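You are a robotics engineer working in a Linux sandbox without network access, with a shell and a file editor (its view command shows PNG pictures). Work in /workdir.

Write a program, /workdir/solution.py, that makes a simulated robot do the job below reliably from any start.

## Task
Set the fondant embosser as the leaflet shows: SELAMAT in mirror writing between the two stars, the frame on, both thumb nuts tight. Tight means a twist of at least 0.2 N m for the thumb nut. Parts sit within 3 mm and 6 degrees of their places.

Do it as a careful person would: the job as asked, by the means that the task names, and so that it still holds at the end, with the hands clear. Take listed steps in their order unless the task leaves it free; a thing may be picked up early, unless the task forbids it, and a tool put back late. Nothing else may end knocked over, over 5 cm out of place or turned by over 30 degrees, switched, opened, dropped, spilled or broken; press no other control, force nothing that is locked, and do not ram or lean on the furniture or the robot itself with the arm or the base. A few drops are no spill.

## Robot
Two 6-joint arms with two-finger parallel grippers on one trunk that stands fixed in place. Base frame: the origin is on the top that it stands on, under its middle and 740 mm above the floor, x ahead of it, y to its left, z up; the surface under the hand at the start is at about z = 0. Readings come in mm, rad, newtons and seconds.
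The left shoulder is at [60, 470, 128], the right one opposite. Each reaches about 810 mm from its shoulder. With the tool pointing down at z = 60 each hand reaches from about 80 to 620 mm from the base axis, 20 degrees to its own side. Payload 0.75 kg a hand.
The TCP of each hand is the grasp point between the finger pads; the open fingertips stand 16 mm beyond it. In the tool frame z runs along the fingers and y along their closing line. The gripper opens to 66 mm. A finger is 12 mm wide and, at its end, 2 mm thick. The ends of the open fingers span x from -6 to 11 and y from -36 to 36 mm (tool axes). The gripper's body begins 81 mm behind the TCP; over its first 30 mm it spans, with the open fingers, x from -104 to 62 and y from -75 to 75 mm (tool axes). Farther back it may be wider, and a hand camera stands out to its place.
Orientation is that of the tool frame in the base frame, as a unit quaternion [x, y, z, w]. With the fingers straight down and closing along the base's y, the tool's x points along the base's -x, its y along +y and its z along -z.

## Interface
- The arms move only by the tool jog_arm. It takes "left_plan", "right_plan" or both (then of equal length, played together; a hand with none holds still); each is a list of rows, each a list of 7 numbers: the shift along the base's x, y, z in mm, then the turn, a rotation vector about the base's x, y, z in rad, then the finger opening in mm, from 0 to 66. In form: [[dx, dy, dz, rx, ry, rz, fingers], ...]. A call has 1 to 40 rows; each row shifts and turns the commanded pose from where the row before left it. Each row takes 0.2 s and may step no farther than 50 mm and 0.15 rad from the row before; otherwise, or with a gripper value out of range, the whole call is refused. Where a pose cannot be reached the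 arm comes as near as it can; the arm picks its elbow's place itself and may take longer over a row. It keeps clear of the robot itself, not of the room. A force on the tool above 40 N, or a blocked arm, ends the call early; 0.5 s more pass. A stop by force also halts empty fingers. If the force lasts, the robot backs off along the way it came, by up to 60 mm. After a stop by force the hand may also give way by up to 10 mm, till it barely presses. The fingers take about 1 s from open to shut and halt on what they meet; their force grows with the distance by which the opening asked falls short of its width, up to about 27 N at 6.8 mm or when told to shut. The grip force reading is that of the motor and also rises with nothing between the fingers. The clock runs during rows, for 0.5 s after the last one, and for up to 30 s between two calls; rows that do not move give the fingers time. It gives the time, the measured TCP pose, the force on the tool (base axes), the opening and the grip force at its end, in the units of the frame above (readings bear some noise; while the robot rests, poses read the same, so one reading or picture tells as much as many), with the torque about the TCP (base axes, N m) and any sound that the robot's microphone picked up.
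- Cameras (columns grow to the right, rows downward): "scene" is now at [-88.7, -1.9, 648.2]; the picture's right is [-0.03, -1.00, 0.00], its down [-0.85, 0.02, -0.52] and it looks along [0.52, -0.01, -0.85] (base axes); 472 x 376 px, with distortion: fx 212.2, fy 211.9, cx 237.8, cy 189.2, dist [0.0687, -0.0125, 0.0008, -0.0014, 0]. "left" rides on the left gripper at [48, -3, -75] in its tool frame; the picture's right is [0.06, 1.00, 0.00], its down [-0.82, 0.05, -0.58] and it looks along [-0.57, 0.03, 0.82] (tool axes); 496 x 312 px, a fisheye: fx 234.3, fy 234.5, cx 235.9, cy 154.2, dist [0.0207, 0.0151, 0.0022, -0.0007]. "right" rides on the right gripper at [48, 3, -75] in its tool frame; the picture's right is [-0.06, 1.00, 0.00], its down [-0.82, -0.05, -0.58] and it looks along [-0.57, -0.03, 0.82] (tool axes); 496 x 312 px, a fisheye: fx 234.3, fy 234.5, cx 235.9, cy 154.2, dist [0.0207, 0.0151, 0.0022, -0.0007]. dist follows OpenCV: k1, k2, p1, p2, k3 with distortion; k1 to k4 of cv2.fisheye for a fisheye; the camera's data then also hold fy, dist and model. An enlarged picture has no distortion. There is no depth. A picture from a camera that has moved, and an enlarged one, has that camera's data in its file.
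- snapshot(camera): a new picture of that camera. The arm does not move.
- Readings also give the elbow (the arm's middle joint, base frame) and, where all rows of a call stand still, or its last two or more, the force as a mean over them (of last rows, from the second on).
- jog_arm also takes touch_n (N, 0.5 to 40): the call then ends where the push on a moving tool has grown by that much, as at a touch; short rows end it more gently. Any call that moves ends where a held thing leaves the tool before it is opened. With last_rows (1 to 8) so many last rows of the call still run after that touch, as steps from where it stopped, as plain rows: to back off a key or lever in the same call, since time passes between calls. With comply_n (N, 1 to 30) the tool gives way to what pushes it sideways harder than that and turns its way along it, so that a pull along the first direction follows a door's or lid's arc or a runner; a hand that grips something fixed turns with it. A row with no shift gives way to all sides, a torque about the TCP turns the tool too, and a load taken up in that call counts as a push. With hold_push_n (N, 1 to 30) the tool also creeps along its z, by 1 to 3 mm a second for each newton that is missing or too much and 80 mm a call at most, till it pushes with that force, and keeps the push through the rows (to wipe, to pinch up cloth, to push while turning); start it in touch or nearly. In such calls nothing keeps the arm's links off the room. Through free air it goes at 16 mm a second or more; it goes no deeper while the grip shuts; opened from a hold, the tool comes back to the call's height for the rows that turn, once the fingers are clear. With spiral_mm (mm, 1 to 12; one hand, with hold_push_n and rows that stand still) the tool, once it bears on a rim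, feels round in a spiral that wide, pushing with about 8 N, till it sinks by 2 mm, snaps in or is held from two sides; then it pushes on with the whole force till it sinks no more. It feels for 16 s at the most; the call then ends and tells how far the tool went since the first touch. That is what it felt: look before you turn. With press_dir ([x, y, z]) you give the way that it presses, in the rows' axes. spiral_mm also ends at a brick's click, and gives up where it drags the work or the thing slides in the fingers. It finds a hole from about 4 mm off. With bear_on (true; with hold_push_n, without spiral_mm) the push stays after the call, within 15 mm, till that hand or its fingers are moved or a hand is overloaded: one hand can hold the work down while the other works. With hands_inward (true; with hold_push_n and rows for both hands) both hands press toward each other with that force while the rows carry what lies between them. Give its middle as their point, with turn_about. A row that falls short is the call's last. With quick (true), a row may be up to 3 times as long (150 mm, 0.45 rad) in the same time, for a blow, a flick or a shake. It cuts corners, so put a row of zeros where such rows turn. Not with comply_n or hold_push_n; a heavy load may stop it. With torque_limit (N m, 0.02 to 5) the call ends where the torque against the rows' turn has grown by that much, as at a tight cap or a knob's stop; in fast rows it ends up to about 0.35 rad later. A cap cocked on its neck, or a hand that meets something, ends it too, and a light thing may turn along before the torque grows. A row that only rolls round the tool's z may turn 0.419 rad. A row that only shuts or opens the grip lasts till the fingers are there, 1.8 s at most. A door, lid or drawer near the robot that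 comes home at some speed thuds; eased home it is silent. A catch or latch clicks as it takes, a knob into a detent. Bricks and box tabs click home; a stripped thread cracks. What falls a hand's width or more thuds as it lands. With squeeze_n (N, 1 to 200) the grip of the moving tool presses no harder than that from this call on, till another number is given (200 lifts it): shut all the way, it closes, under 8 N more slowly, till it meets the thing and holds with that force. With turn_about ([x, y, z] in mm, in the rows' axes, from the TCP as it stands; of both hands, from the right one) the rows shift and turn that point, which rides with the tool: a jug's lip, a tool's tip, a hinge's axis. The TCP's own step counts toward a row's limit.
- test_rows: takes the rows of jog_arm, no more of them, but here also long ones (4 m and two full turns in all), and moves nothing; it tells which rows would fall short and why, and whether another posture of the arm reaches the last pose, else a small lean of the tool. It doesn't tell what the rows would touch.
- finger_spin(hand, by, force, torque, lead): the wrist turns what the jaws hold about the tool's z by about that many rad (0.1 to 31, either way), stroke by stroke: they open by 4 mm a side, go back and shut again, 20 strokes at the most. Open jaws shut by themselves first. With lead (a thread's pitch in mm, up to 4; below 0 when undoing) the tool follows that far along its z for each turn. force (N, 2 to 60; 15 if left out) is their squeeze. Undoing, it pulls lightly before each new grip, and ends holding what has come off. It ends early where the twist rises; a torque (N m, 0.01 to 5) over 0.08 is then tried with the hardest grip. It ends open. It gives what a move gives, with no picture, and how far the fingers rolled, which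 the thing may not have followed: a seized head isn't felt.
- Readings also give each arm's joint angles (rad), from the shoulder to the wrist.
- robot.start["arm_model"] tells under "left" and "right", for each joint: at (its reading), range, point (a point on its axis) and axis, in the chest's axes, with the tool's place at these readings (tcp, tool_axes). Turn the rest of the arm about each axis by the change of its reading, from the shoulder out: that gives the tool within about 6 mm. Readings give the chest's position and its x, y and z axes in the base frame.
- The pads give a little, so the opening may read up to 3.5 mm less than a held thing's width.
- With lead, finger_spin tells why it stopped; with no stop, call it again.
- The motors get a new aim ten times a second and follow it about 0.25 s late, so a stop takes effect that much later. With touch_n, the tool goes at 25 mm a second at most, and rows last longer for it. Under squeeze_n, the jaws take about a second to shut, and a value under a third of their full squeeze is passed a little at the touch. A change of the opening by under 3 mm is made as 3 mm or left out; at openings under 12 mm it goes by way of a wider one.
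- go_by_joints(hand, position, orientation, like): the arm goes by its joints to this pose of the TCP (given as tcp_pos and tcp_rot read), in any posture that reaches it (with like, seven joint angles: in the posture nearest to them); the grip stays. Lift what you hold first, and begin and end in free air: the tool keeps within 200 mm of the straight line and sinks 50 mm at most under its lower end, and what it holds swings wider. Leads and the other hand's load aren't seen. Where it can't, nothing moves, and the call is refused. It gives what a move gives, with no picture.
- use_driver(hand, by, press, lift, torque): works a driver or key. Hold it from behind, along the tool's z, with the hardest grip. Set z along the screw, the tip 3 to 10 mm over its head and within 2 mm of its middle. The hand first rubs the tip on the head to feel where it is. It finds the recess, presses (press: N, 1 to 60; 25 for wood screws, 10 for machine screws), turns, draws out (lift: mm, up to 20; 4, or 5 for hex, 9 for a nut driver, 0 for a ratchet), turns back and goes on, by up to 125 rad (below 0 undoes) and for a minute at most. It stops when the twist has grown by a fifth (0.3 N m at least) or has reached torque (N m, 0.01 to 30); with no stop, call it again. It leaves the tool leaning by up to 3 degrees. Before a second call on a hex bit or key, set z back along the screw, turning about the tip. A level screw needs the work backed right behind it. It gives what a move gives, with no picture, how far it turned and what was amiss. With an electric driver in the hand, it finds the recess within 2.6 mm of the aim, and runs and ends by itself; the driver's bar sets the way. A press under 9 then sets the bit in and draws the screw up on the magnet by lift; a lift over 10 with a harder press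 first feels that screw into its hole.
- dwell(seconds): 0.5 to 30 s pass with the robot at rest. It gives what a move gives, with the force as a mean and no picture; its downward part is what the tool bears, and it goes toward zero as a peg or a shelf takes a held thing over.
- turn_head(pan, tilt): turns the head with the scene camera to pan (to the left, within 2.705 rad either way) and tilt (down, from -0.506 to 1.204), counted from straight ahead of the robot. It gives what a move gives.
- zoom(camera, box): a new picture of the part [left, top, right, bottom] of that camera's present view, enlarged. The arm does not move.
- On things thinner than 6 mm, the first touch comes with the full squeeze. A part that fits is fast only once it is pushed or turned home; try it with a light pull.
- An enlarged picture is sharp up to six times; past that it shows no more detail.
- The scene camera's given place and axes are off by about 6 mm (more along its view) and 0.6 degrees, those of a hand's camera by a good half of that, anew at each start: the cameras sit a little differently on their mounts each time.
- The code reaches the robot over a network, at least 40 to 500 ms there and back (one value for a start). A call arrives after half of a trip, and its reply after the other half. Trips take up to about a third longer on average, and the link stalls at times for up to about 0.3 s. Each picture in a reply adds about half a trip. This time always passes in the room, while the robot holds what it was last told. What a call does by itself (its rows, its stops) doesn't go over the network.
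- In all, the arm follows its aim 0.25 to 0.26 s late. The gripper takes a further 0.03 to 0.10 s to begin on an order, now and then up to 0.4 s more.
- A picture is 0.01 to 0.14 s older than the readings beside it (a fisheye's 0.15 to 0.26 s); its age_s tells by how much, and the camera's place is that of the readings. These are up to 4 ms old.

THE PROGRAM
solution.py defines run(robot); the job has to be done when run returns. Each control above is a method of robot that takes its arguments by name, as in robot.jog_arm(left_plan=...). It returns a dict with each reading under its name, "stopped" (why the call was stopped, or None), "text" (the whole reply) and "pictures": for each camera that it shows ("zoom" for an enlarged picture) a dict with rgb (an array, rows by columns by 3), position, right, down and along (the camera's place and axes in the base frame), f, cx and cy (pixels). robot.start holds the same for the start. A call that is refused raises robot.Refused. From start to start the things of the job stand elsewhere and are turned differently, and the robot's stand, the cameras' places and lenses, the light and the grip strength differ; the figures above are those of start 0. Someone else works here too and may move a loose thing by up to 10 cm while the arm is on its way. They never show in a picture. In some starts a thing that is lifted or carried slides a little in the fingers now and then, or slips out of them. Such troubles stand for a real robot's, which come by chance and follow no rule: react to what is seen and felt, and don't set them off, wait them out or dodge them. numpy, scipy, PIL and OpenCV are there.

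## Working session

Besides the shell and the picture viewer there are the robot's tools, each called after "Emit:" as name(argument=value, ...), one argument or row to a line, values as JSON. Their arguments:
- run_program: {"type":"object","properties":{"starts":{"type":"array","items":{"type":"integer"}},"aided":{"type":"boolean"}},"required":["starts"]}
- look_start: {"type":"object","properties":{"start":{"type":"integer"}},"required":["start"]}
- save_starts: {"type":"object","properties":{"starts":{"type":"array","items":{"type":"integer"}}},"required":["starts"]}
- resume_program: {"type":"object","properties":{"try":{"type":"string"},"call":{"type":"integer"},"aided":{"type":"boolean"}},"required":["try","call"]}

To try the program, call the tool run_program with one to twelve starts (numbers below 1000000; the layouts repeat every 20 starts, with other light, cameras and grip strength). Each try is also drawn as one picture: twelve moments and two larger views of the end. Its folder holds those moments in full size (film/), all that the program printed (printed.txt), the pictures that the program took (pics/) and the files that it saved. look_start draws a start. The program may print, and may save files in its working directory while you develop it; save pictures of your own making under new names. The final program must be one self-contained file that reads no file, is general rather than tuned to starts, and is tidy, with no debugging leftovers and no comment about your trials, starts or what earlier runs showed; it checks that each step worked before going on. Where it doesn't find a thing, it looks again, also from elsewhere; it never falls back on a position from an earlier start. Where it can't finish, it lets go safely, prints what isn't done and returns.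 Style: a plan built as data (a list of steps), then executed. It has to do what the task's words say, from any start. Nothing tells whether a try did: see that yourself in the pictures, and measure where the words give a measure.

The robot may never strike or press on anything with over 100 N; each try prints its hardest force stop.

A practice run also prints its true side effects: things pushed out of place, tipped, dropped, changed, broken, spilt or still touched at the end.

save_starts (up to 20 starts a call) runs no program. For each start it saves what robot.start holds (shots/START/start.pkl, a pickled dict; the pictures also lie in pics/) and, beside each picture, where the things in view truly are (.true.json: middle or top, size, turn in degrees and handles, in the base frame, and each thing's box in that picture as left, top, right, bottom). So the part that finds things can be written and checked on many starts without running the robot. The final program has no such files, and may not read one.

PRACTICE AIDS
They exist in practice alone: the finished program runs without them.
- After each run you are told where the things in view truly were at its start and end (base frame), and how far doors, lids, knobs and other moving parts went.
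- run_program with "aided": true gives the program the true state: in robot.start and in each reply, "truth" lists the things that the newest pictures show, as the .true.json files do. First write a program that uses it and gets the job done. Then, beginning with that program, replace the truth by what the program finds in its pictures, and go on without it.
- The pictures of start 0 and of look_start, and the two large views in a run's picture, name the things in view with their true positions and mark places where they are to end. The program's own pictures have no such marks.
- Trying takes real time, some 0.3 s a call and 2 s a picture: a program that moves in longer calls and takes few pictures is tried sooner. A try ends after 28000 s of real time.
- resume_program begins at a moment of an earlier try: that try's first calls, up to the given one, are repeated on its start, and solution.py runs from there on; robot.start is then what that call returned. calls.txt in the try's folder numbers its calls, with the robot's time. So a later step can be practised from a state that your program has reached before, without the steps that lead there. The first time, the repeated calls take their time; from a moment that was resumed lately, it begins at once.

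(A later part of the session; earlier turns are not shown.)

Emit:
run_program(
  starts=[112,113,114,115,116,117,118,119,120,121,122,123],
  aided=false,
)

```text
start 112: the program ran to its end; ended at 1224 s after 620 calls; force stops 0; side effects: none; picture: runs/044_start112/film.png
truly, at the start (base frame, mm): star tile middle [209.0, 120.0, 26.0], turned 118.0 degrees; letter t tile middle [265.0, -260.0, 26.0], turned -142.0 degrees; letter a tile middle [284.0, 162.0, 26.0], turned 166.0 degrees; letter m tile middle [316.0, -231.0, 26.0], turned -26.0 degrees; letter a tile middle [191.0, 28.0, 26.0], turned -34.0 degrees; letter l tile middle [207.0, -363.0, 26.0], turned -28.0 degrees; letter e tile middle [329.0, 321.0, 26.0], turned -13.0 degrees; letter s tile middle [278.0, 335.0, 26.0], turned -24.0 degrees; star tile middle [396.0, -408.0, 26.0], turned 86.0 degrees; clamp frame middle [425.0, -35.0, 28.0], turned -90.0 degrees; thumb nut middle [425.0, -245.0, 24.0], turned 180.0 degrees; thumb nut middle [425.0, -310.0, 24.0], turned 180.0 degrees; embosser bed middle [305.0, -35.0, 34.0], turned -90.0 degrees; embosser work board middle [325.0, -35.0, 12.0], turned -90.0 degrees; fondant embosser leaflet middle [603.0, -37.0, 133.0], turned -92.0 degrees
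truly, at the end (base frame, mm): star tile middle [305.0, 63.0, 38.0], turned 90.0 degrees; letter t tile middle [304.0, 38.0, 38.0], turned -90.0 degrees; letter a tile middle [305.0, -35.0, 38.0], turned -90.0 degrees; letter m tile middle [305.0, -10.0, 38.0], turned -90.0 degrees; letter a tile middle [305.0, 14.0, 38.0], turned -90.0 degrees; letter l tile middle [304.0, -60.0, 38.0], turned -90.0 degrees; letter e tile middle [305.0, -84.0, 38.0], turned -90.0 degrees; letter s tile middle [304.0, -109.0, 38.0], turned -90.0 degrees; star tile middle [305.0, -133.0, 38.0], turned 90.0 degrees; clamp frame middle [305.0, -34.0, 35.0], turned -90.0 degrees; thumb nut middle [305.0, 103.0, 49.0], turned 159.0 degrees; thumb nut middle [305.0, -173.0, 49.0], turned 145.0 degrees
The embosser is set.
calls 620 pictures 165 cpu 73

start 113: the program ran to its end; ended at 1308 s after 659 calls; force stops 0; side effects: none; picture: runs/044_start113/film.png
truly, at the start (base frame, mm): star tile middle [225.0, 73.0, 26.0], turned -3.0 degrees; letter t tile middle [269.0, -397.0, 26.0], turned 133.0 degrees; letter a tile middle [395.0, 161.0, 26.0], turned 150.0 degrees; letter m tile middle [371.0, -206.0, 26.0], turned 171.0 degrees; letter a tile middle [234.0, 5.0, 26.0], turned 89.0 degrees; letter l tile middle [202.0, -136.0, 26.0], turned -26.0 degrees; letter e tile middle [397.0, 322.0, 26.0], turned 154.0 degrees; letter s tile middle [325.0, 296.0, 26.0], turned -141.0 degrees; star tile middle [374.0, -338.0, 26.0], turned -120.0 degrees; clamp frame middle [425.0, -35.0, 28.0], turned -90.0 degrees; thumb nut middle [425.0, -245.0, 24.0], turned 180.0 degrees; thumb nut middle [440.0, -298.0, 24.0], turned 88.0 degrees; embosser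 bed middle [305.0, -35.0, 34.0], turned -90.0 degrees; embosser work board middle [325.0, -35.0, 12.0], turned -90.0 degrees; fondant embosser leaflet middle [636.0, -61.0, 133.0], turned -98.0 degrees
truly, at the end (base frame, mm): star tile middle [304.0, 63.0, 38.0], turned -90.0 degrees; letter t tile middle [305.0, 39.0, 38.0], turned -90.0 degrees; letter a tile middle [304.0, -35.0, 38.0], turned -90.0 degrees; letter m tile middle [304.0, -11.0, 38.0], turned -90.0 degrees; letter a tile middle [305.0, 14.0, 38.0], turned -90.0 degrees; letter l tile middle [305.0, -60.0, 38.0], turned -90.0 degrees; letter e tile middle [304.0, -84.0, 38.0], turned -90.0 degrees; letter s tile middle [304.0, -109.0, 38.0], turned -90.0 degrees; star tile middle [304.0, -133.0, 38.0], turned -90.0 degrees; clamp frame middle [304.0, -35.0, 35.0], turned -90.0 degrees; thumb nut middle [305.0, 103.0, 49.0], turned -30.0 degrees; thumb nut middle [304.0, -173.0, 49.0], turned -126.0 degrees; embosser bed middle [304.0, -35.0, 34.0], turned -90.0 degrees
seat the S in pocket 8: the part is not where it was
The embosser is set.
calls 659 pictures 179 cpu 98

start 114: the program ran to its end; ended at 1231 s after 654 calls; force stops 0; side effects: none; picture: runs/044_start114/film.png
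truly, at the start (base frame, mm): star tile middle [159.0, 84.0, 19.0], turned -130.0 degrees; letter t tile middle [241.0, -396.0, 26.0], turned 16.0 degrees; letter a tile middle [345.0, 175.0, 26.0], turned -87.0 degrees; letter m tile middle [304.0, -249.0, 26.0], turned 167.0 degrees; letter a tile middle [204.0, 195.0, 26.0], turned -154.0 degrees; letter l tile middle [202.0, -321.0, 26.0], turned 42.0 degrees; letter e tile middle [444.0, 228.0, 26.0], turned 74.0 degrees; letter s tile middle [314.0, 293.0, 26.0], turned -146.0 degrees; star tile middle [287.0, -406.0, 26.0], turned -9.0 degrees; clamp frame middle [425.0, -35.0, 28.0], turned -90.0 degrees; thumb nut middle [425.0, -245.0, 24.0], turned 180.0 degrees; thumb nut middle [425.0, -310.0, 24.0], turned 180.0 degrees; embosser bed middle [305.0, -35.0, 34.0], turned -90.0 degrees; embosser work board middle [325.0, -35.0, 12.0], turned -90.0 degrees; fondant embosser leaflet middle [614.0, -136.0, 133.0], turned -93.0 degrees
truly, at the end (base frame, mm): star tile middle [304.0, 63.0, 38.0], turned 90.0 degrees; letter t tile middle [304.0, 38.0, 38.0], turned -90.0 degrees; letter a tile middle [304.0, 14.0, 38.0], turned -90.0 degrees; letter m tile middle [304.0, -10.0, 38.0], turned -90.0 degrees; letter a tile middle [304.0, -35.0, 38.0], turned -90.0 degrees; letter l tile middle [304.0, -60.0, 38.0], turned -90.0 degrees; letter e tile middle [304.0, -84.0, 38.0], turned -90.0 degrees; letter s tile middle [304.0, -108.0, 38.0], turned -90.0 degrees; star tile middle [304.0, -133.0, 38.0], turned 90.0 degrees; clamp frame middle [304.0, -36.0, 35.0], turned -90.0 degrees; thumb nut middle [304.0, 103.0, 49.0], turned 156.0 degrees; thumb nut middle [304.0, -173.0, 49.0], turned -24.0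 degrees
The embosser is set.
calls 654 pictures 169 cpu 78

start 115: the program ran to its end; ended at 1348 s after 796 calls; force stops 0; side effects: none; picture: runs/044_start115/film.png
truly, at the start (base frame, mm): star tile middle [256.0, 297.0, 26.0], turned -1.0 degrees; letter t tile middle [231.0, -336.0, 26.0], turned 11.0 degrees; letter a tile middle [414.0, 157.0, 26.0], turned -81.0 degrees; letter m tile middle [345.0, -245.0, 26.0], turned -93.0 degrees; letter a tile middle [160.0, 211.0, 19.0], turned 89.0 degrees; letter l tile middle [197.0, -184.0, 26.0], turned -162.0 degrees; letter e tile middle [311.0, 298.0, 26.0], turned -101.0 degrees; letter s tile middle [321.0, 214.0, 26.0], turned 8.0 degrees; star tile middle [391.0, -405.0, 26.0], turned 62.0 degrees; clamp frame middle [425.0, -35.0, 28.0], turned -90.0 degrees; thumb nut middle [425.0, -245.0, 24.0], turned 180.0 degrees; thumb nut middle [425.0, -310.0, 24.0], turned 180.0 degrees; embosser bed middle [305.0, -35.0, 34.0], turned -90.0 degrees; embosser work board middle [325.0, -35.0, 12.0], turned -90.0 degrees; fondant embosser leaflet middle [596.0, -4.0, 133.0], turned -90.0 degrees
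truly, at the end (base frame, mm): star tile middle [305.0, 63.0, 38.0], turned -90.0 degrees; letter t tile middle [305.0, 38.0, 38.0], turned -90.0 degrees; letter a tile middle [305.0, 14.0, 38.0], turned -90.0 degrees; letter m tile middle [305.0, -10.0, 38.0], turned -90.0 degrees; letter a tile middle [305.0, -35.0, 38.0], turned -90.0 degrees; letter l tile middle [305.0, -59.0, 38.0], turned -90.0 degrees; letter e tile middle [305.0, -84.0, 38.0], turned -90.0 degrees; letter s tile middle [305.0, -108.0, 38.0], turned -90.0 degrees; star tile middle [304.0, -133.0, 38.0], turned 90.0 degrees; clamp frame middle [305.0, -34.0, 35.0], turned -90.0 degrees; thumb nut middle [305.0, 103.0, 49.0], turned -36.0 degrees; thumb nut middle [305.0, -173.0, 49.0], turned -14.0 degrees; embosser bed middle [305.0, -35.0, 34.0], turned -90.0 degrees
seat the T in pocket 2: the part is not where it was
The embosser is set.
calls 796 pictures 213 cpu 89

start 116: the program ran to its end; ended at 1325 s after 679 calls; force stops 0; side effects: none; picture: runs/044_start116/film.png
truly, at the start (base frame, mm): star tile middle [179.0, 129.0, 26.0], turned -62.0 degrees; letter t tile middle [210.0, -155.0, 26.0], turned -21.0 degrees; letter a tile middle [462.0, 115.0, 26.0], turned -96.0 degrees; letter m tile middle [345.0, -295.0, 26.0], turned -93.0 degrees; letter a tile middle [202.0, -211.0, 26.0], turned 86.0 degrees; letter l tile middle [193.0, -343.0, 26.0], turned 139.0 degrees; letter e tile middle [457.0, 202.0, 26.0], turned 123.0 degrees; letter s tile middle [349.0, 152.0, 26.0], turned -87.0 degrees; star tile middle [304.0, -458.0, 26.0], turned -72.0 degrees; clamp frame middle [425.0, -85.0, 28.0], turned -90.0 degrees; thumb nut middle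 [425.0, -295.0, 24.0], turned 180.0 degrees; thumb nut middle [425.0, -360.0, 24.0], turned 180.0 degrees; embosser bed middle [305.0, -85.0, 34.0], turned -90.0 degrees; embosser work board middle [325.0, -85.0, 12.0], turned -90.0 degrees; fondant embosser leaflet middle [596.0, -69.0, 133.0], turned -91.0 degrees
truly, at the end (base frame, mm): star tile middle [305.0, 13.0, 38.0], turned -90.0 degrees; letter t tile middle [305.0, -12.0, 38.0], turned -90.0 degrees; letter a tile middle [305.0, -84.0, 38.0], turned -90.0 degrees; letter m tile middle [305.0, -61.0, 38.0], turned -90.0 degrees; letter a tile middle [305.0, -36.0, 38.0], turned -90.0 degrees; letter l tile middle [305.0, -110.0, 38.0], turned -90.0 degrees; letter e tile middle [305.0, -134.0, 38.0], turned -90.0 degrees; letter s tile middle [305.0, -159.0, 38.0], turned -90.0 degrees; star tile middle [305.0, -183.0, 38.0], turned -90.0 degrees; clamp frame middle [305.0, -84.0, 35.0], turned -90.0 degrees; thumb nut middle [305.0, 53.0, 49.0], turned 128.0 degrees; thumb nut middle [305.0, -223.0, 49.0], turned -4.0 degrees; embosser bed middle [305.0, -85.0, 34.0], turned -90.0 degrees; embosser work board middle [325.0, -85.0, 12.0], turned -90.0 degrees
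The embosser is set.
calls 679 pictures 189 cpu 108

start 117: the program ran to its end; ended at 1506 s after 764 calls; force stops 0; side effects: none; picture: runs/044_start117/film.png
truly, at the start (base frame, mm): star tile middle [177.0, 102.0, 26.0], turned 175.0 degrees; letter t tile middle [219.0, -22.0, 26.0], turned 82.0 degrees; letter a tile middle [301.0, 231.0, 26.0], turned 94.0 degrees; letter m tile middle [330.0, -176.0, 26.0], turned 179.0 degrees; letter a tile middle [234.0, 126.0, 26.0], turned -20.0 degrees; letter l tile middle [201.0, -161.0, 26.0], turned 38.0 degrees; letter e tile middle [506.0, 298.0, 10.0], turned 135.0 degrees; letter s tile middle [399.0, 374.0, 26.0], turned 55.0 degrees; star tile middle [442.0, -357.0, 26.0], turned 81.0 degrees; clamp frame middle [425.0, 15.0, 28.0], turned -90.0 degrees; thumb nut middle [429.0, -176.0, 24.0], turned -136.0 degrees; thumb nut middle [425.0, -241.0, 24.0], turned 60.0 degrees; embosser bed middle [305.0, 15.0, 34.0], turned -90.0 degrees; embosser work board middle [325.0, 15.0, 12.0], turned -90.0 degrees; fondant embosser leaflet middle [602.0, 54.0, 133.0], turned -94.0 degrees
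truly, at the end (base frame, mm): star tile middle [291.0, 161.0, 38.0], turned 75.0 degrees; letter t tile middle [285.0, 138.0, 38.0], turned -105.0 degrees; letter a tile middle [266.0, 67.0, 38.0], turned -105.0 degrees; letter m tile middle [272.0, 90.0, 38.0], turned -105.0 degrees; letter a tile middle [279.0, 114.0, 38.0], turned -105.0 degrees; letter l tile middle [260.0, 42.0, 38.0], turned -105.0 degrees; letter e tile middle [254.0, 19.0, 38.0], turned -105.0 degrees; letter s tile middle [247.0, -5.0, 38.0], turned 75.0 degrees; star tile middle [241.0, -28.0, 38.0], turned 75.0 degrees; clamp frame middle [266.0, 66.0, 35.0], turned -105.0 degrees; thumb nut middle [301.0, 200.0, 49.0], turned -77.0 degrees; thumb nut middle [231.0, -67.0, 49.0], turned -149.0 degrees; embosser bed middle [266.0, 66.0, 34.0], turned -105.0 degrees
tighten the right thumb nut: the part is not where it was
seat the A in pocket 3: the part is not where it was
The embosser is set.
calls 764 pictures 252 cpu 128

start 118: the program ran to its end; ended at 1272 s after 688 calls; force stops 0; side effects: none; picture: runs/044_start118/film.png
truly, at the start (base frame, mm): star tile middle [177.0, 167.0, 26.0], turned 26.0 degrees; letter t tile middle [229.0, -64.0, 26.0], turned -169.0 degrees; letter a tile middle [379.0, 147.0, 26.0], turned -104.0 degrees; letter m tile middle [285.0, -248.0, 26.0], turned 92.0 degrees; letter a tile middle [197.0, 66.0, 26.0], turned -93.0 degrees; letter l tile middle [156.0, -134.0, 18.0], turned -101.0 degrees; letter e tile middle [397.0, 294.0, 26.0], turned -87.0 degrees; letter s tile middle [311.0, 295.0, 26.0], turned 156.0 degrees; star tile middle [291.0, -363.0, 26.0], turned -51.0 degrees; clamp frame middle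 [425.0, -35.0, 28.0], turned -90.0 degrees; thumb nut middle [425.0, -245.0, 24.0], turned -180.0 degrees; thumb nut middle [425.0, -310.0, 24.0], turned -180.0 degrees; embosser bed middle [305.0, -35.0, 34.0], turned -90.0 degrees; embosser work board middle [325.0, -35.0, 12.0], turned -90.0 degrees; fondant embosser leaflet middle [612.0, -64.0, 133.0], turned -90.0 degrees
truly, at the end (base frame, mm): star tile middle [306.0, 63.0, 38.0], turned 90.0 degrees; letter t tile middle [306.0, 39.0, 38.0], turned -90.0 degrees; letter a tile middle [305.0, -35.0, 38.0], turned -90.0 degrees; letter m tile middle [306.0, -10.0, 38.0], turned -90.0 degrees; letter a tile middle [306.0, 14.0, 38.0], turned -91.0 degrees; letter l tile middle [305.0, -60.0, 38.0], turned -90.0 degrees; letter e tile middle [306.0, -84.0, 38.0], turned -90.0 degrees; letter s tile middle [305.0, -109.0, 38.0], turned 90.0 degrees; star tile middle [306.0, -133.0, 38.0], turned -90.0 degrees; clamp frame middle [306.0, -34.0, 35.0], turned -90.0 degrees; thumb nut middle [306.0, 103.0, 49.0], turned -20.0 degrees; thumb nut middle [306.0, -173.0, 49.0], turned -6.0 degrees; embosser bed middle [306.0, -35.0, 34.0], turned -90.0 degrees
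The embosser is set.
calls 688 pictures 169 cpu 94

start 119: the program ran to its end; ended at 1317 s after 715 calls; force stops 0; side effects: none; picture: runs/044_start119/film.png
truly, at the start (base frame, mm): star tile middle [232.0, -70.0, 26.0], turned 53.0 degrees; letter t tile middle [229.0, -340.0, 26.0], turned -115.0 degrees; letter a tile middle [472.0, 181.0, 26.0], turned -177.0 degrees; letter m tile middle [345.0, -245.0, 26.0], turned -93.0 degrees; letter a tile middle [228.0, 223.0, 26.0], turned -123.0 degrees; letter l tile middle [258.0, -286.0, 26.0], turned 113.0 degrees; letter e tile middle [386.0, 297.0, 26.0], turned -65.0 degrees; letter s tile middle [275.0, 306.0, 26.0], turned 161.0 degrees; star tile middle [323.0, -388.0, 26.0], turned -25.0 degrees; clamp frame middle [425.0, -35.0, 28.0], turned -90.0 degrees; thumb nut middle [425.0, -245.0, 24.0], turned 180.0 degrees; thumb nut middle [444.0, -307.0, 24.0], turned 168.0 degrees; embosser bed middle [305.0, -35.0, 34.0], turned -90.0 degrees; embosser work board middle [325.0, -35.0, 12.0], turned -90.0 degrees; fondant embosser leaflet middle [631.0, -22.0, 133.0], turned -90.0 degrees
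truly, at the end (base frame, mm): star tile middle [305.0, 64.0, 38.0], turned -90.0 degrees; letter t tile middle [305.0, 39.0, 38.0], turned -90.0 degrees; letter a tile middle [305.0, -34.0, 38.0], turned -90.0 degrees; letter m tile middle [305.0, -10.0, 38.0], turned -90.0 degrees; letter a tile middle [305.0, 15.0, 38.0], turned -90.0 degrees; letter l tile middle [305.0, -59.0, 38.0], turned -90.0 degrees; letter e tile middle [305.0, -83.0, 38.0], turned -90.0 degrees; letter s tile middle [306.0, -107.0, 38.0], turned -90.0 degrees; star tile middle [305.0, -132.0, 38.0], turned -90.0 degrees; clamp frame middle [306.0, -34.0, 35.0], turned -90.0 degrees; thumb nut middle [305.0, 104.0, 49.0], turned 174.0 degrees; thumb nut middle [305.0, -172.0, 49.0], turned -10.0 degrees; embosser bed middle [305.0, -34.0, 34.0], turned -90.0 degrees
seat the S in pocket 8: the part is not where it was
The embosser is set.
calls 715 pictures 200 cpu 93

start 120: the program ran to its end; ended at 1439 s after 700 calls; force stops 0; side effects: none; picture: runs/044_start120/film.png
truly, at the start (base frame, mm): star tile middle [230.0, 268.0, 26.0], turned 48.0 degrees; letter t tile middle [239.0, -301.0, 26.0], turned 96.0 degrees; letter a tile middle [428.0, 157.0, 26.0], turned -172.0 degrees; letter m tile middle [352.0, -236.0, 26.0], turned -39.0 degrees; letter a tile middle [191.0, 4.0, 26.0], turned 34.0 degrees; letter l tile middle [188.0, -104.0, 26.0], turned 164.0 degrees; letter e tile middle [389.0, 216.0, 26.0], turned -17.0 degrees; letter s tile middle [366.0, 272.0, 26.0], turned 110.0 degrees; star tile middle [368.0, -285.0, 26.0], turned -92.0 degrees; clamp frame middle [425.0, -35.0, 28.0], turned -90.0 degrees; thumb nut middle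 [425.0, -245.0, 24.0], turned 180.0 degrees; thumb nut middle [425.0, -310.0, 24.0], turned 180.0 degrees; embosser bed middle [305.0, -35.0, 34.0], turned -90.0 degrees; embosser work board middle [325.0, -35.0, 12.0], turned -90.0 degrees; fondant embosser leaflet middle [642.0, -19.0, 133.0], turned -89.0 degrees
truly, at the end (base frame, mm): star tile middle [304.0, 63.0, 38.0], turned 90.0 degrees; letter t tile middle [304.0, 38.0, 38.0], turned -90.0 degrees; letter a tile middle [305.0, -35.0, 38.0], turned -90.0 degrees; letter m tile middle [304.0, -11.0, 38.0], turned -90.0 degrees; letter a tile middle [304.0, 14.0, 38.0], turned -90.0 degrees; letter l tile middle [305.0, -60.0, 38.0], turned -90.0 degrees; letter e tile middle [305.0, -84.0, 38.0], turned -90.0 degrees; letter s tile middle [305.0, -109.0, 38.0], turned 90.0 degrees; star tile middle [305.0, -133.0, 38.0], turned -90.0 degrees; clamp frame middle [305.0, -34.0, 35.0], turned -90.0 degrees; thumb nut middle [305.0, 103.0, 49.0], turned 170.0 degrees; thumb nut middle [305.0, -173.0, 49.0], turned -70.0 degrees
The embosser is set.
calls 700 pictures 170 cpu 77

start 121: the program ran to its end; ended at 1350 s after 700 calls; force stops 0; side effects: none; picture: runs/044_start121/film.png
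truly, at the start (base frame, mm): star tile middle [178.0, 211.0, 26.0], turned -96.0 degrees; letter t tile middle [176.0, -262.0, 26.0], turned -118.0 degrees; letter a tile middle [334.0, 158.0, 26.0], turned -106.0 degrees; letter m tile middle [304.0, -245.0, 26.0], turned -121.0 degrees; letter a tile middle [233.0, 325.0, 26.0], turned -60.0 degrees; letter l tile middle [228.0, -113.0, 26.0], turned 15.0 degrees; letter e tile middle [372.0, 317.0, 26.0], turned 139.0 degrees; letter s tile middle [422.0, 186.0, 26.0], turned -11.0 degrees; star tile middle [329.0, -350.0, 26.0], turned 13.0 degrees; clamp frame middle [425.0, -35.0, 28.0], turned -90.0 degrees; thumb nut middle [425.0, -245.0, 24.0], turned 180.0 degrees; thumb nut middle [425.0, -310.0, 24.0], turned 180.0 degrees; embosser bed middle [305.0, -35.0, 34.0], turned -90.0 degrees; embosser work board middle [325.0, -35.0, 12.0], turned -90.0 degrees; fondant embosser leaflet middle [615.0, 90.0, 133.0], turned -91.0 degrees
truly, at the end (base frame, mm): star tile middle [305.0, 63.0, 38.0], turned -90.0 degrees; letter t tile middle [305.0, 38.0, 38.0], turned -90.0 degrees; letter a tile middle [305.0, 14.0, 38.0], turned -90.0 degrees; letter m tile middle [304.0, -10.0, 38.0], turned -90.0 degrees; letter a tile middle [305.0, -36.0, 38.0], turned -90.0 degrees; letter l tile middle [304.0, -60.0, 38.0], turned -90.0 degrees; letter e tile middle [305.0, -84.0, 38.0], turned -90.0 degrees; letter s tile middle [304.0, -109.0, 38.0], turned 90.0 degrees; star tile middle [304.0, -134.0, 38.0], turned 90.0 degrees; clamp frame middle [304.0, -35.0, 35.0], turned -90.0 degrees; thumb nut middle [305.0, 103.0, 49.0], turned 67.0 degrees; thumb nut middle [305.0, -173.0, 49.0], turned -21.0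 degrees; embosser bed middle [305.0, -35.0, 34.0], turned -90.0 degrees
The embosser is set.
calls 700 pictures 181 cpu 79

start 122: the program ran to its end; ended at 1295 s after 673 calls; force stops 0; side effects: none; picture: runs/044_start122/film.png
truly, at the start (base frame, mm): star tile middle [207.0, 235.0, 26.0], turned -110.0 degrees; letter t tile middle [203.0, -130.0, 26.0], turned -67.0 degrees; letter a tile middle [345.0, 225.0, 26.0], turned -87.0 degrees; letter m tile middle [345.0, -195.0, 26.0], turned -93.0 degrees; letter a tile middle [177.0, 8.0, 26.0], turned -79.0 degrees; letter l tile middle [213.0, -279.0, 26.0], turned 128.0 degrees; letter e tile middle [401.0, 367.0, 26.0], turned 108.0 degrees; letter s tile middle [281.0, 374.0, 26.0], turned -116.0 degrees; star tile middle [449.0, -349.0, 26.0], turned 142.0 degrees; clamp frame middle [425.0, 15.0, 28.0], turned -90.0 degrees; thumb nut middle [425.0, -195.0, 24.0], turned 180.0 degrees; thumb nut middle [428.0, -240.0, 24.0], turned 3.0 degrees; embosser bed middle [305.0, 15.0, 34.0], turned -90.0 degrees; embosser work board middle [325.0, 15.0, 12.0], turned -90.0 degrees; fondant embosser leaflet middle [605.0, 60.0, 133.0], turned -87.0 degrees
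truly, at the end (base frame, mm): star tile middle [304.0, 112.0, 38.0], turned -90.0 degrees; letter t tile middle [304.0, 87.0, 38.0], turned -90.0 degrees; letter a tile middle [304.0, 14.0, 38.0], turned -91.0 degrees; letter m tile middle [303.0, 38.0, 38.0], turned -90.0 degrees; letter a tile middle [304.0, 63.0, 38.0], turned -91.0 degrees; letter l tile middle [303.0, -11.0, 38.0], turned -91.0 degrees; letter e tile middle [303.0, -34.0, 38.0], turned -90.0 degrees; letter s tile middle [303.0, -59.0, 38.0], turned -90.0 degrees; star tile middle [303.0, -84.0, 38.0], turned 89.0 degrees; clamp frame middle [303.0, 14.0, 35.0], turned -90.0 degrees; thumb nut middle [305.0, 152.0, 49.0], turned 147.0 degrees; thumb nut middle [303.0, -124.0, 49.0], turned 180.0 degrees
The embosser is set.
calls 673 pictures 174 cpu 63

start 123: the program ran to its end; ended at 1333 s after 737 calls; force stops 0; side effects: none; picture: runs/044_start123/film.png
truly, at the start (base frame, mm): star tile middle [230.0, 279.0, 26.0], turned -94.0 degrees; letter t tile middle [162.0, -291.0, 20.0], turned -117.0 degrees; letter a tile middle [372.0, -38.0, 26.0], turned 179.0 degrees; letter m tile middle [312.0, -243.0, 26.0], turned 110.0 degrees; letter a tile middle [182.0, 22.0, 26.0], turned -135.0 degrees; letter l tile middle [273.0, -362.0, 26.0], turned -111.0 degrees; letter e tile middle [347.0, 187.0, 26.0], turned -77.0 degrees; letter s tile middle [501.0, 231.0, 10.0], turned -5.0 degrees; star tile middle [353.0, -339.0, 26.0], turned -31.0 degrees; clamp frame middle [425.0, -35.0, 28.0], turned -90.0 degrees; thumb nut middle [435.0, -223.0, 24.0], turned -10.0 degrees; thumb nut middle [425.0, -310.0, 24.0], turned 180.0 degrees; embosser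 bed middle [305.0, -35.0, 34.0], turned -90.0 degrees; embosser work board middle [325.0, -35.0, 12.0], turned -90.0 degrees; fondant embosser leaflet middle [626.0, -64.0, 133.0], turned -80.0 degrees
truly, at the end (base frame, mm): star tile middle [305.0, 62.0, 38.0], turned -91.0 degrees; letter t tile middle [305.0, 38.0, 38.0], turned -91.0 degrees; letter a tile middle [305.0, 13.0, 38.0], turned -91.0 degrees; letter m tile middle [304.0, -11.0, 38.0], turned -91.0 degrees; letter a tile middle [304.0, -36.0, 38.0], turned -90.0 degrees; letter l tile middle [303.0, -60.0, 38.0], turned -90.0 degrees; letter e tile middle [304.0, -85.0, 38.0], turned -91.0 degrees; letter s tile middle [303.0, -109.0, 38.0], turned -90.0 degrees; star tile middle [303.0, -134.0, 38.0], turned -91.0 degrees; clamp frame middle [304.0, -35.0, 35.0], turned -91.0 degrees; thumb nut middle [306.0, 102.0, 49.0], turned 137.0 degrees; thumb nut middle [303.0, -174.0, 49.0], turned -7.0 degrees; embosser bed middle [304.0, -36.0, 34.0], turned -91.0 degrees; embosser work board middle [325.0, -35.0, 12.0], turned -90.0 degrees
The embosser is set.
calls 737 pictures 184 cpu 114
```

```bash
cd /workdir && grep -n "STEP\|TROUBLE\|STOPPED" runs/044_start117/notes.txt | tail -50; ls runs/044_start117
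```

```text
1:STEP free_hands both hands 0 0
2:STEP survey the parts 2 7.2
33:STEP calibrate left 19 8.5
39:STEP calibrate right 29 53.0
45:STEP seat the * in pocket 1 40 85.1
66:STEP seat the T in pocket 2 63 128.2
87:STEP seat the A in pocket 3 89 179.9
108:STEP seat the M in pocket 4 116 225.5
129:STEP seat the A in pocket 5 142 285.2
150:STEP seat the L in pocket 6 169 340.8
171:STEP seat the E in pocket 7 199 401.8
182:STEP seat the E in pocket 7 217 452.9
193:STEP seat the E in pocket 7 235 498.1
198:STEP seat the E in pocket 7 238 521.8
219:STEP seat the S in pocket 8 259 553.9
244:STEP seat the * in pocket 9 291 608.4
265:STEP survey the row of tiles 317 656.9
282:STEP seat the frame 335 664.7
308:STEP seat the left thumb nut 366 726.2
318:STEP seat the left thumb nut 385 776.3
341:STEP tighten the left thumb nut 412 828.7
381:STOPPED 490 jog_arm stopped in row 6 (left hand): the torque grew by the amount asked; the commanded pose is now the measured one
397:STEP seat the right thumb nut 508 1054.0
417:STEP tighten the right thumb nut 534 1107.7
438:TROUBLE the part is not where it was 
439:STEP free_hands both hands 572 1190.3
440:STEP survey the parts 575 1202.9
455:STEP tighten the right thumb nut 591 1202.9
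466:TROUBLE the part is not where it was 
467:STEP free_hands both hands 608 1250.6
468:STEP survey the parts 611 1263.6
492:STEP seat the A in pocket 3 627 1263.6
496:TROUBLE the part is not where it was 
497:STEP free_hands both hands 630 1283.4
498:STEP survey the parts 631 1289.9
513:STEP seat the A in pocket 3 647 1289.9
517:STEP seat the A in pocket 3 650 1302.4
521:STEP seat the A in pocket 3 654 1313.7
526:STEP tighten the right thumb nut 657 1317.1
547:TROUBLE the part is not where it was 
548:STEP free_hands both hands 695 1410.2
549:STEP survey the parts 698 1423.3
564:STEP tighten the right thumb nut 714 1423.3
572:STOPPED 728 jog_arm stopped in row 8 (right hand): the torque grew by the amount asked; the commanded pose is now the measured one
589:STEP survey the finished embosser 747 1495.0
604:STEP free_hands both hands 764 1500.7
calls.txt
film
film.png
notes.txt
pics
printed.txt
rec.pkl
solution.py
```

View /workdir/runs/044_start117/film.png

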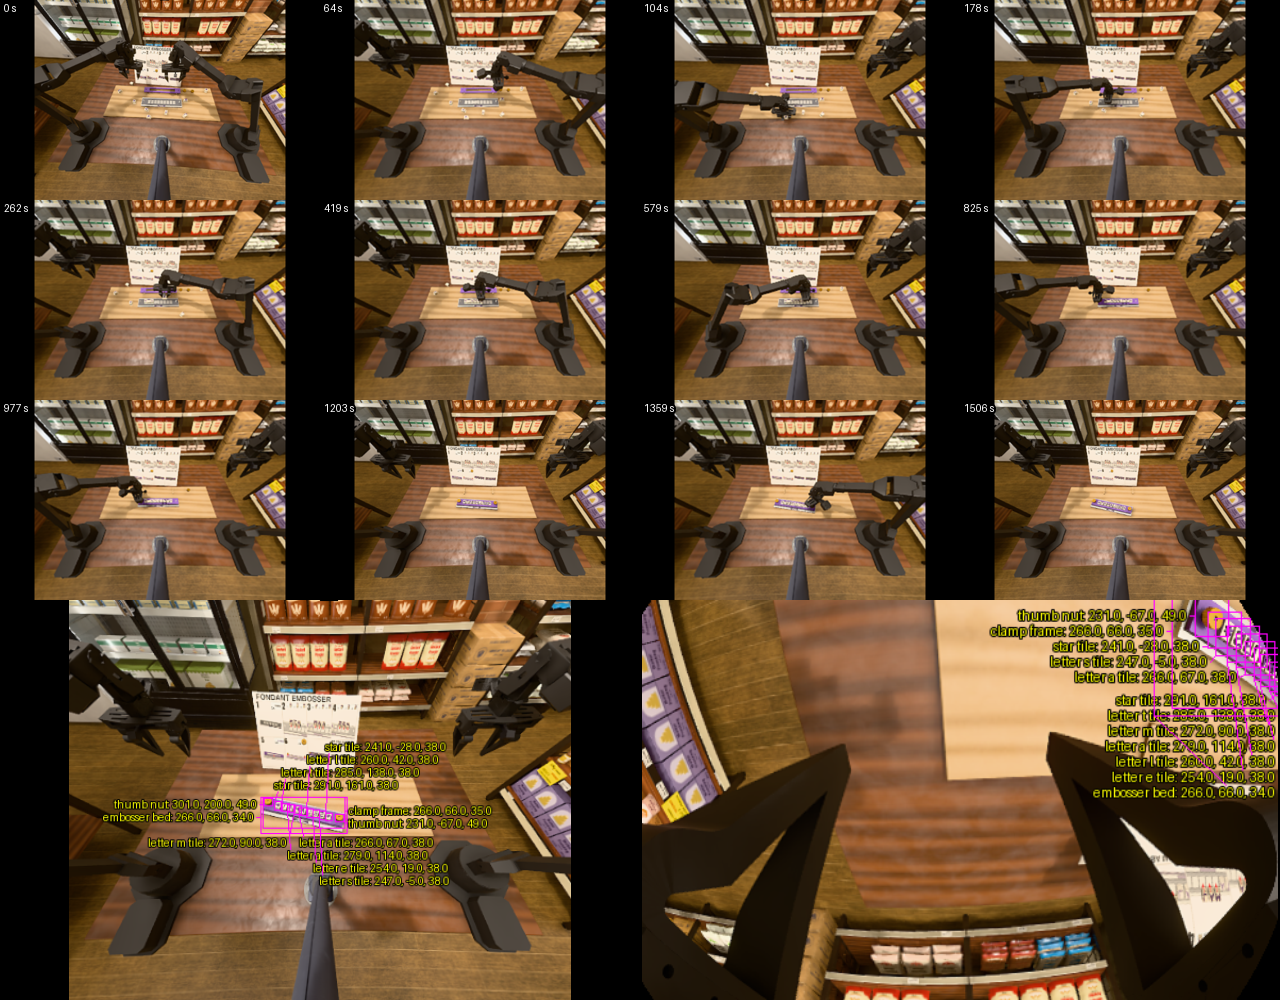

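```bash
cd /workdir && sed -n '341,466p;526,590p' runs/044_start117/notes.txt | grep -v "^CALL\|  seat " | cut -c1-170
```

```text
STEP tighten the left thumb nut 412 828.7
  roll -2.7 [300.39 162.42  68.55] 39.1 0.0 -0.03 []
  see nut 415 0.7 [-0.29 -0.21 -0.62  0.25  0.06  0.  ]
  NUT [301.87 159.03  45.13] [ 1.49 -3.39 -2.42 -3.05  1.76 -0.  ]
  settle 3 0.96 [-0.59  0.13  1.06 -0.27 -0.46  0.28]
  roll 2.7 [303.03 159.26  63.63] 25.1 33.2 0.06 []
  roll -2.7 [302.85 160.06  62.94] 39.1 0.1 0.0 []
  see nut 425 0.68 [ 0.25  0.02 -0.58  0.05  0.   -0.  ]
  NUT [302.13 159.05  44.55] [-0.72 -1.01  2.6  -0.53 -0.81 -0.  ]
  settle 1 0.59 [-0.   -0.02  1.34 -0.2  -0.89  0.01]
  roll 2.7 [302.7  159.41  63.77] 25.2 33.3 0.01 []
  roll -2.7 [301.1  158.4   63.06] 39.1 0.1 -0.02 []
  see nut 433 0.71 [-0.46 -0.22 -0.76  0.2   0.11  0.  ]
  NUT [301.66 158.83  43.78] [ 0.56  0.43  1.72 -0.15 -1.18 -0.  ]
  settle 4 1.14 [ 0.59 -0.35 -0.84 -0.43 -0.94 -0.04]
  roll 2.7 [302.17 159.77  63.85] 25.6 33.1 0.03 []
  roll -2.7 [301.35 160.48  61.93] 38.7 0.1 0.03 []
  see nut 445 0.73 [ 0.11  0.25 -1.04  0.08  0.03 -0.  ]
  NUT [301.77 159.08  42.74] [ 0.42 -1.4   1.81 -0.62 -1.02 -0.  ]
  settle 3 0.81 [-0.47  0.52 -1.88 -0.1  -0.69  0.01]
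  roll 2.7 [304.04 159.15  64.35] 25.3 32.8 0.04 []
  roll -2.7 [302.13 159.24  61.94] 39.4 0.0 -0.04 []
  see nut 455 0.73 [ 0.13 -0.34 -0.78  0.13  0.11 -0.  ]
  NUT [301.9  158.74  41.96] [-0.23 -0.5   1.01 -0.43 -0.73 -0.  ]
  settle 0 0.79 [-0.23 -0.5   1.01 -0.43 -0.73 -0.  ]
  roll 2.7 [302.44 159.68  60.72] 25.1 32.8 0.06 []
  roll -2.7 [302.52 160.16  59.03] 39.1 0.1 0.0 []
  see nut 462 0.72 [-0.05  0.31 -0.72  0.06  0.01 -0.  ]
  NUT [301.85 159.05  41.23] [-0.66 -1.11  3.2  -0.75 -1.   -0.  ]
  settle 1 0.94 [ 0.32  0.06 -0.06 -0.46 -1.11  0.06]
  roll 2.7 [303.69 158.99  61.99] 25.1 32.5 0.07 []
  roll -2.7 [301.65 158.79  58.56] 39.1 0.1 0.02 []
  see nut 470 0.72 [-0.    0.03 -1.04  0.12  0.02 -0.  ]
  NUT [301.85 159.09  40.2 ] [ 0.2   0.3   2.64 -0.3  -1.22 -0.  ]
  settle 4 1.53 [-0.53  1.1  -1.77 -0.02 -1.    0.17]
  roll 2.7 [302.33 159.61  61.99] 25.5 33.2 0.06 []
  roll -2.7 [301.68 159.3   59.66] 39.4 0.1 -0.01 []
  see nut 482 0.76 [ 0.2  -0.19 -0.9   0.24  0.08 -0.  ]
  NUT [302.05 158.9   39.3 ] [ 0.37 -0.41  0.63 -0.39 -1.28 -0.  ]
  settle 4 1.21 [-0.04  0.19 -0.56 -0.35 -1.25  0.01]
STOPPED 490 jog_arm stopped in row 6 (left hand): the torque grew by the amount asked; the commanded pose is now the measured one
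  roll -2.07 [302.63 159.09  60.61] 25.8 33.0 -0.2 []
  roll -2.22 [302.93 159.1   61.26] 38.9 0.1 -0.04 []
  see nut 494 0.76 [-0.2   0.04  0.23  0.04  0.02  0.  ]
  NUT [301.85 158.94  39.52] [-0.34  3.05 -0.73 -0.75 -0.65 -0.  ]
  settle 2 0.72 [-0.25 -0.15 -1.77 -0.54  0.28 -0.46]
  roll -2.18 [302.35 162.83  61.46] 25.6 33.2 0.2 []
  roll -2.14 [302.45 162.82  61.46] 25.6 32.9 0.17 []
  roll -2.1 [302.55 162.8   61.46] 25.6 33.1 0.26 []
  roll -2.06 [302.65 162.79  61.46] 25.6 33.1 0.29 []
  roll -2.02 [302.85 162.67  61.46] 25.6 33.4 0.34 []
  roll -1.98 [303.15 162.66  61.46] 25.6 33.0 0.38 []
  see nut 507 0.72 [-0.61  1.03 -0.03 -0.6  -0.31  0.04]
  see nut 508 0.8 [ 0.01 -0.1  -0.11 -0.35 -0.09  0.02]
  bed 508 0.76 [ 1.18 -0.77  0.04 -0.17  0.19 -0.14]
  NUT END [ 0.45 -0.04  0.42 -0.53 -0.15 -0.  ]
STEP seat the right thumb nut 508 1054.0
leg nut right True [ 425.38 -234.64   13.74] tilt 0.18 [ 303.97 -116.91   39.  ] lean 0.0 27
  see nut 511 0.71 [-1.17 -0.44  2.51 -1.12  0.56 -0.13]
  see nut 513 0.73 [-0.17  0.   -0.16 -0.01  0.01 -0.02]
  settle 1 0.47 [ 0.22 -0.44  1.07  0.3  -0.1  -0.05]
  settle 1 0.81 [ 0.87  0.55  0.06  0.24 -0.08 -0.23]
  width 25.9
  see nut 521 0.76 [-0.18  0.26 -1.42  0.24  0.6   0.03]
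  bed 521 0.76 [ 1.1  -0.62  0.05  0.16  0.24 -0.02]
  OFF [-0.68 -0.91 26.84  0.51  0.85  0.16] 27.16
  see nut 523 0.76 [-0.28  0.11  0.16  0.09  0.48  0.03]
  bed 523 0.75 [ 0.27  0.03 -0.02  0.04  0.26 -0.04]
  OFF [-0.82  0.93 21.01  0.29  0.71  0.13] 21.25
  settle 5 1.96 [ 0.15 -1.31 -3.13 -0.16 -0.48  0.58]
  see nut 531 0.75 [-0.43  0.03 -0.18 -0.51  0.71  0.03]
  bed 531 0.75 [ 0.31 -0.29  0.12  0.03  0.07 -0.03]
  OFF [-0.18 -1.2   9.23 -1.75  0.93 -0.17] 9.87
  see nut 534 0.76 [-0.23 -0.5  -2.4   1.27 -0.86 -0.02]
  bed 534 0.75 [ 0.04  0.17 -0.35  0.23  0.36  0.01]
  SEATED [-1.23 -1.16  6.38 -0.28  0.33 -0.  ]
STEP tighten the right thumb nut 534 1107.7
  see nut 537 0.71 [-0.11  0.28  0.7   0.45 -0.32 -0.07]
  see nut 538 0.78 [ 0.1   0.05  0.03  0.31 -0.16 -0.04]
  bed 538 0.78 [ 0.29 -0.48  0.03  0.14  0.12  0.05]
  roll -2.7 [ 303.23 -119.42  100.31] 38.9 0.0 0.01 []
  see nut 541 0.77 [ 0.35  0.45 -0.23 -0.16  0.08  0.  ]
  NUT [ 303.21 -117.49   45.9 ] [ -0.02   1.93 -33.41   2.21   0.68  -0.  ]
  settle 4 1.11 [-0.41  0.62 -1.21  0.44 -0.15 -0.12]
  roll 2.7 [ 303.1  -117.84   66.51] 25.8 33.0 0.02 []
  roll -2.7 [ 302.8  -118.47   67.88] 38.9 0.1 -0.03 []
  see nut 554 0.72 [ 0.11 -0.14 -0.94 -0.09  0.06 -0.  ]
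  NUT [ 303.31 -117.63   44.96] [ 0.51  0.84 -1.91 -0.04 -0.48  0.  ]
  settle 2 0.84 [ 0.53 -0.27  1.69  0.23 -0.61 -0.02]
  roll 2.7 [ 303.3  -117.85   62.68] 25.6 33.2 0.02 []
  roll -2.7 [ 301.2  -117.77   65.15] 38.5 0.0 -0.03 []
  see nut 563 0.73 [ 0.13 -0.04 -0.95 -0.21  0.03  0.  ]
  NUT [ 303.44 -117.67   44.02] [ 2.24  0.1  -0.14  0.42 -0.8   0.  ]
  settle 2 0.63 [-0.44 -0.25 -0.2   0.22 -0.13  0.26]
  roll 2.7 [ 303.38 -116.69   63.94] 25.1 32.4 -0.01 []
  roll -2.7 [ 306.67 -117.28   66.07] 39.4 1.4 -0.2 []
  see nut 572 0.42 [-0.21  2.57 -0.69  0.   -0.07 -0.  ]
TROUBLE the part is not where it was 
STEP free_hands both hands 572 1190.3
STEP survey the parts 575 1202.9
bed 0.75 [288.61  31.37  13.61   0.02  -0.02  -4.19]
frame 0.72 [287.44  30.5   32.74   0.22  -0.27  -3.97]
STEP tighten the right thumb nut 591 1202.9
  see nut 593 0.69 [-1.96  0.75 -0.25  0.38 -0.37 -0.05]
  see nut 594 0.78 [ 0.07  0.22 -0.38  0.22 -0.18 -0.04]
  bed 594 0.76 [ 1.73 -0.18 -0.53  0.19  0.3   0.11]
  roll -2.7 [ 276.99 -103.43  101.12] 39.0 0.0 -0.01 []
  see nut 597 0.8 [ 0.6   0.39  0.22 -0.17  0.13  0.  ]
  NUT [ 277.69 -106.58   43.06] [  0.7   -3.15 -37.06   1.35  -0.22   0.  ]
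  settle 3 0.56 [ 0.36  0.48  1.15  0.31 -0.35 -0.1 ]
  roll 2.7 [ 277.65 -106.99   61.82] 25.8 32.9 0.05 []
  roll -2.7 [ 282.8  -107.03   65.77] 38.5 0.0 -0.21 []
  see nut 608 0.39 [-3.25  1.77  0.49 -0.07 -0.1  -0.  ]
TROUBLE the part is not where it was 
STEP tighten the right thumb nut 657 1317.1
  see nut 660 0.69 [ 0.05 -0.    0.08  0.31 -0.11 -0.04]
  see nut 661 0.8 [ 0.1   0.32 -0.63  0.15 -0.03  0.01]
  bed 661 0.74 [ 0.4  -0.2  -0.28  0.14  0.38 -0.08]
  roll -2.7 [252.73 -84.84 101.  ] 38.9 0.1 -0.03 []
  see nut 664 0.79 [ 0.58  0.77  0.13 -0.31  0.21 -0.  ]
  NUT [251.11 -87.69  42.31] [ -1.62  -2.85 -37.69   1.8    0.94  -0.  ]
  settle 2 0.41 [ 0.16  0.09 -0.49  0.2  -0.28  0.02]
  roll 2.7 [250.84 -87.76  62.49] 25.6 32.8 0.03 []
  roll -2.7 [250.58 -90.43  62.96] 38.7 0.1 -0.04 []
  see nut 674 0.7 [-0.23 -0.53 -0.86 -0.15  0.08  0.  ]
  NUT [250.88 -88.22  41.45] [ 0.3   2.21 -0.51  0.32 -0.66  0.  ]
  settle 4 0.99 [ 0.26 -0.7  -0.32 -0.23 -0.59  0.01]
  roll 2.7 [250.65 -88.36  61.08] 25.1 33.2 0.01 []
  roll -2.7 [250.77 -89.73  63.46] 39.1 0.1 -0.02 []
  see nut 685 0.72 [ 0.07  0.07 -0.9  -0.2   0.2   0.  ]
  NUT [250.96 -88.14  40.56] [ 0.19  1.59 -1.91  0.12 -0.67  0.  ]
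  settle 3 0.34 [ 0.11  0.26  1.48  0.31 -0.55 -0.02]
  roll 2.7 [250.75 -89.07  58.26] 25.2 33.7 0.14 []
  roll -2.7 [257.34 -89.63  63.66] 38.9 0.1 -0.07 []
  see nut 695 0.36 [ 1.41  1.18  1.67 -0.06  0.13  0.  ]
TROUBLE the part is not where it was 
STEP free_hands both hands 695 1410.2
STEP survey the parts 698 1423.3
bed 0.76 [263.41  72.43  14.17   0.01  -0.04 -14.24]
frame 0.73 [262.79  71.75  32.26   0.16  -0.3  -14.06]
STEP tighten the right thumb nut 714 1423.3
  see nut 716 0.69 [-1.21 -0.43 -0.23  0.17 -0.25  0.01]
  see nut 717 0.79 [ 0.12  0.33 -0.75  0.09 -0.04  0.02]
  bed 717 0.75 [ 0.84 -0.51  0.29  0.05  0.32  0.15]
  roll -2.7 [231.64 -59.2  101.61] 39.0 0.0 -0.01 []
  see nut 720 0.8 [ 0.31  0.36 -0.29 -0.19  0.16  0.  ]
  NUT [229.14 -61.39  39.57] [ -2.5   -2.19 -41.04   1.88   0.78  -0.  ]
  settle 4 0.75 [ 0.3   0.68  1.13  0.14 -0.46  0.12]
STOPPED 728 jog_arm stopped in row 8 (right hand): the torque grew by the amount asked; the commanded pose is now the measured one
  roll -1.74 [228.53 -62.13  59.16] 25.6 33.1 -0.18 []
  roll -1.89 [228.78 -61.9   59.26] 38.7 0.2 0.0 []
  see nut 732 0.72 [-0.03 -0.65 -0.12 -0.16  0.12 -0.  ]
  NUT [229.11 -62.04  39.45] [-2.97 -0.02  1.19 -0.56 -1.4   0.  ]
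  settle 2 0.64 [ 0.51  0.17  1.27  0.52 -0.08 -0.71]
  roll -1.83 [225.19 -61.9   59.08] 25.2 33.1 0.23 []
  roll -1.79 [225.18 -61.81  59.08] 25.2 32.7 0.24 []
  roll -1.75 [225.27 -61.61  59.09] 25.2 33.0 0.24 []
  roll -1.71 [225.25 -61.52  59.28] 25.2 33.1 0.3 []
  roll -1.67 [225.13 -61.29  59.22] 25.2 33.2 0.31 []
  roll -1.63 [225.12 -61.2   59.22] 25.2 33.0 0.36 []
  roll -1.59 [225.1  -61.01  59.22] 25.3 32.9 0.41 []
  see nut 746 0.71 [-0.54  0.05  0.52  0.19 -0.58 -0.07]
  see nut 747 0.79 [ 0.17  0.21 -0.64  0.07 -0.21 -0.01]
  bed 747 0.76 [ 0.49  0.06  0.32  0.06  0.28 -0.  ]
  NUT END [-0.09 -0.27  0.66  1.18 -0.37 -0.  ]
STEP survey the finished embosser 747 1495.0
```

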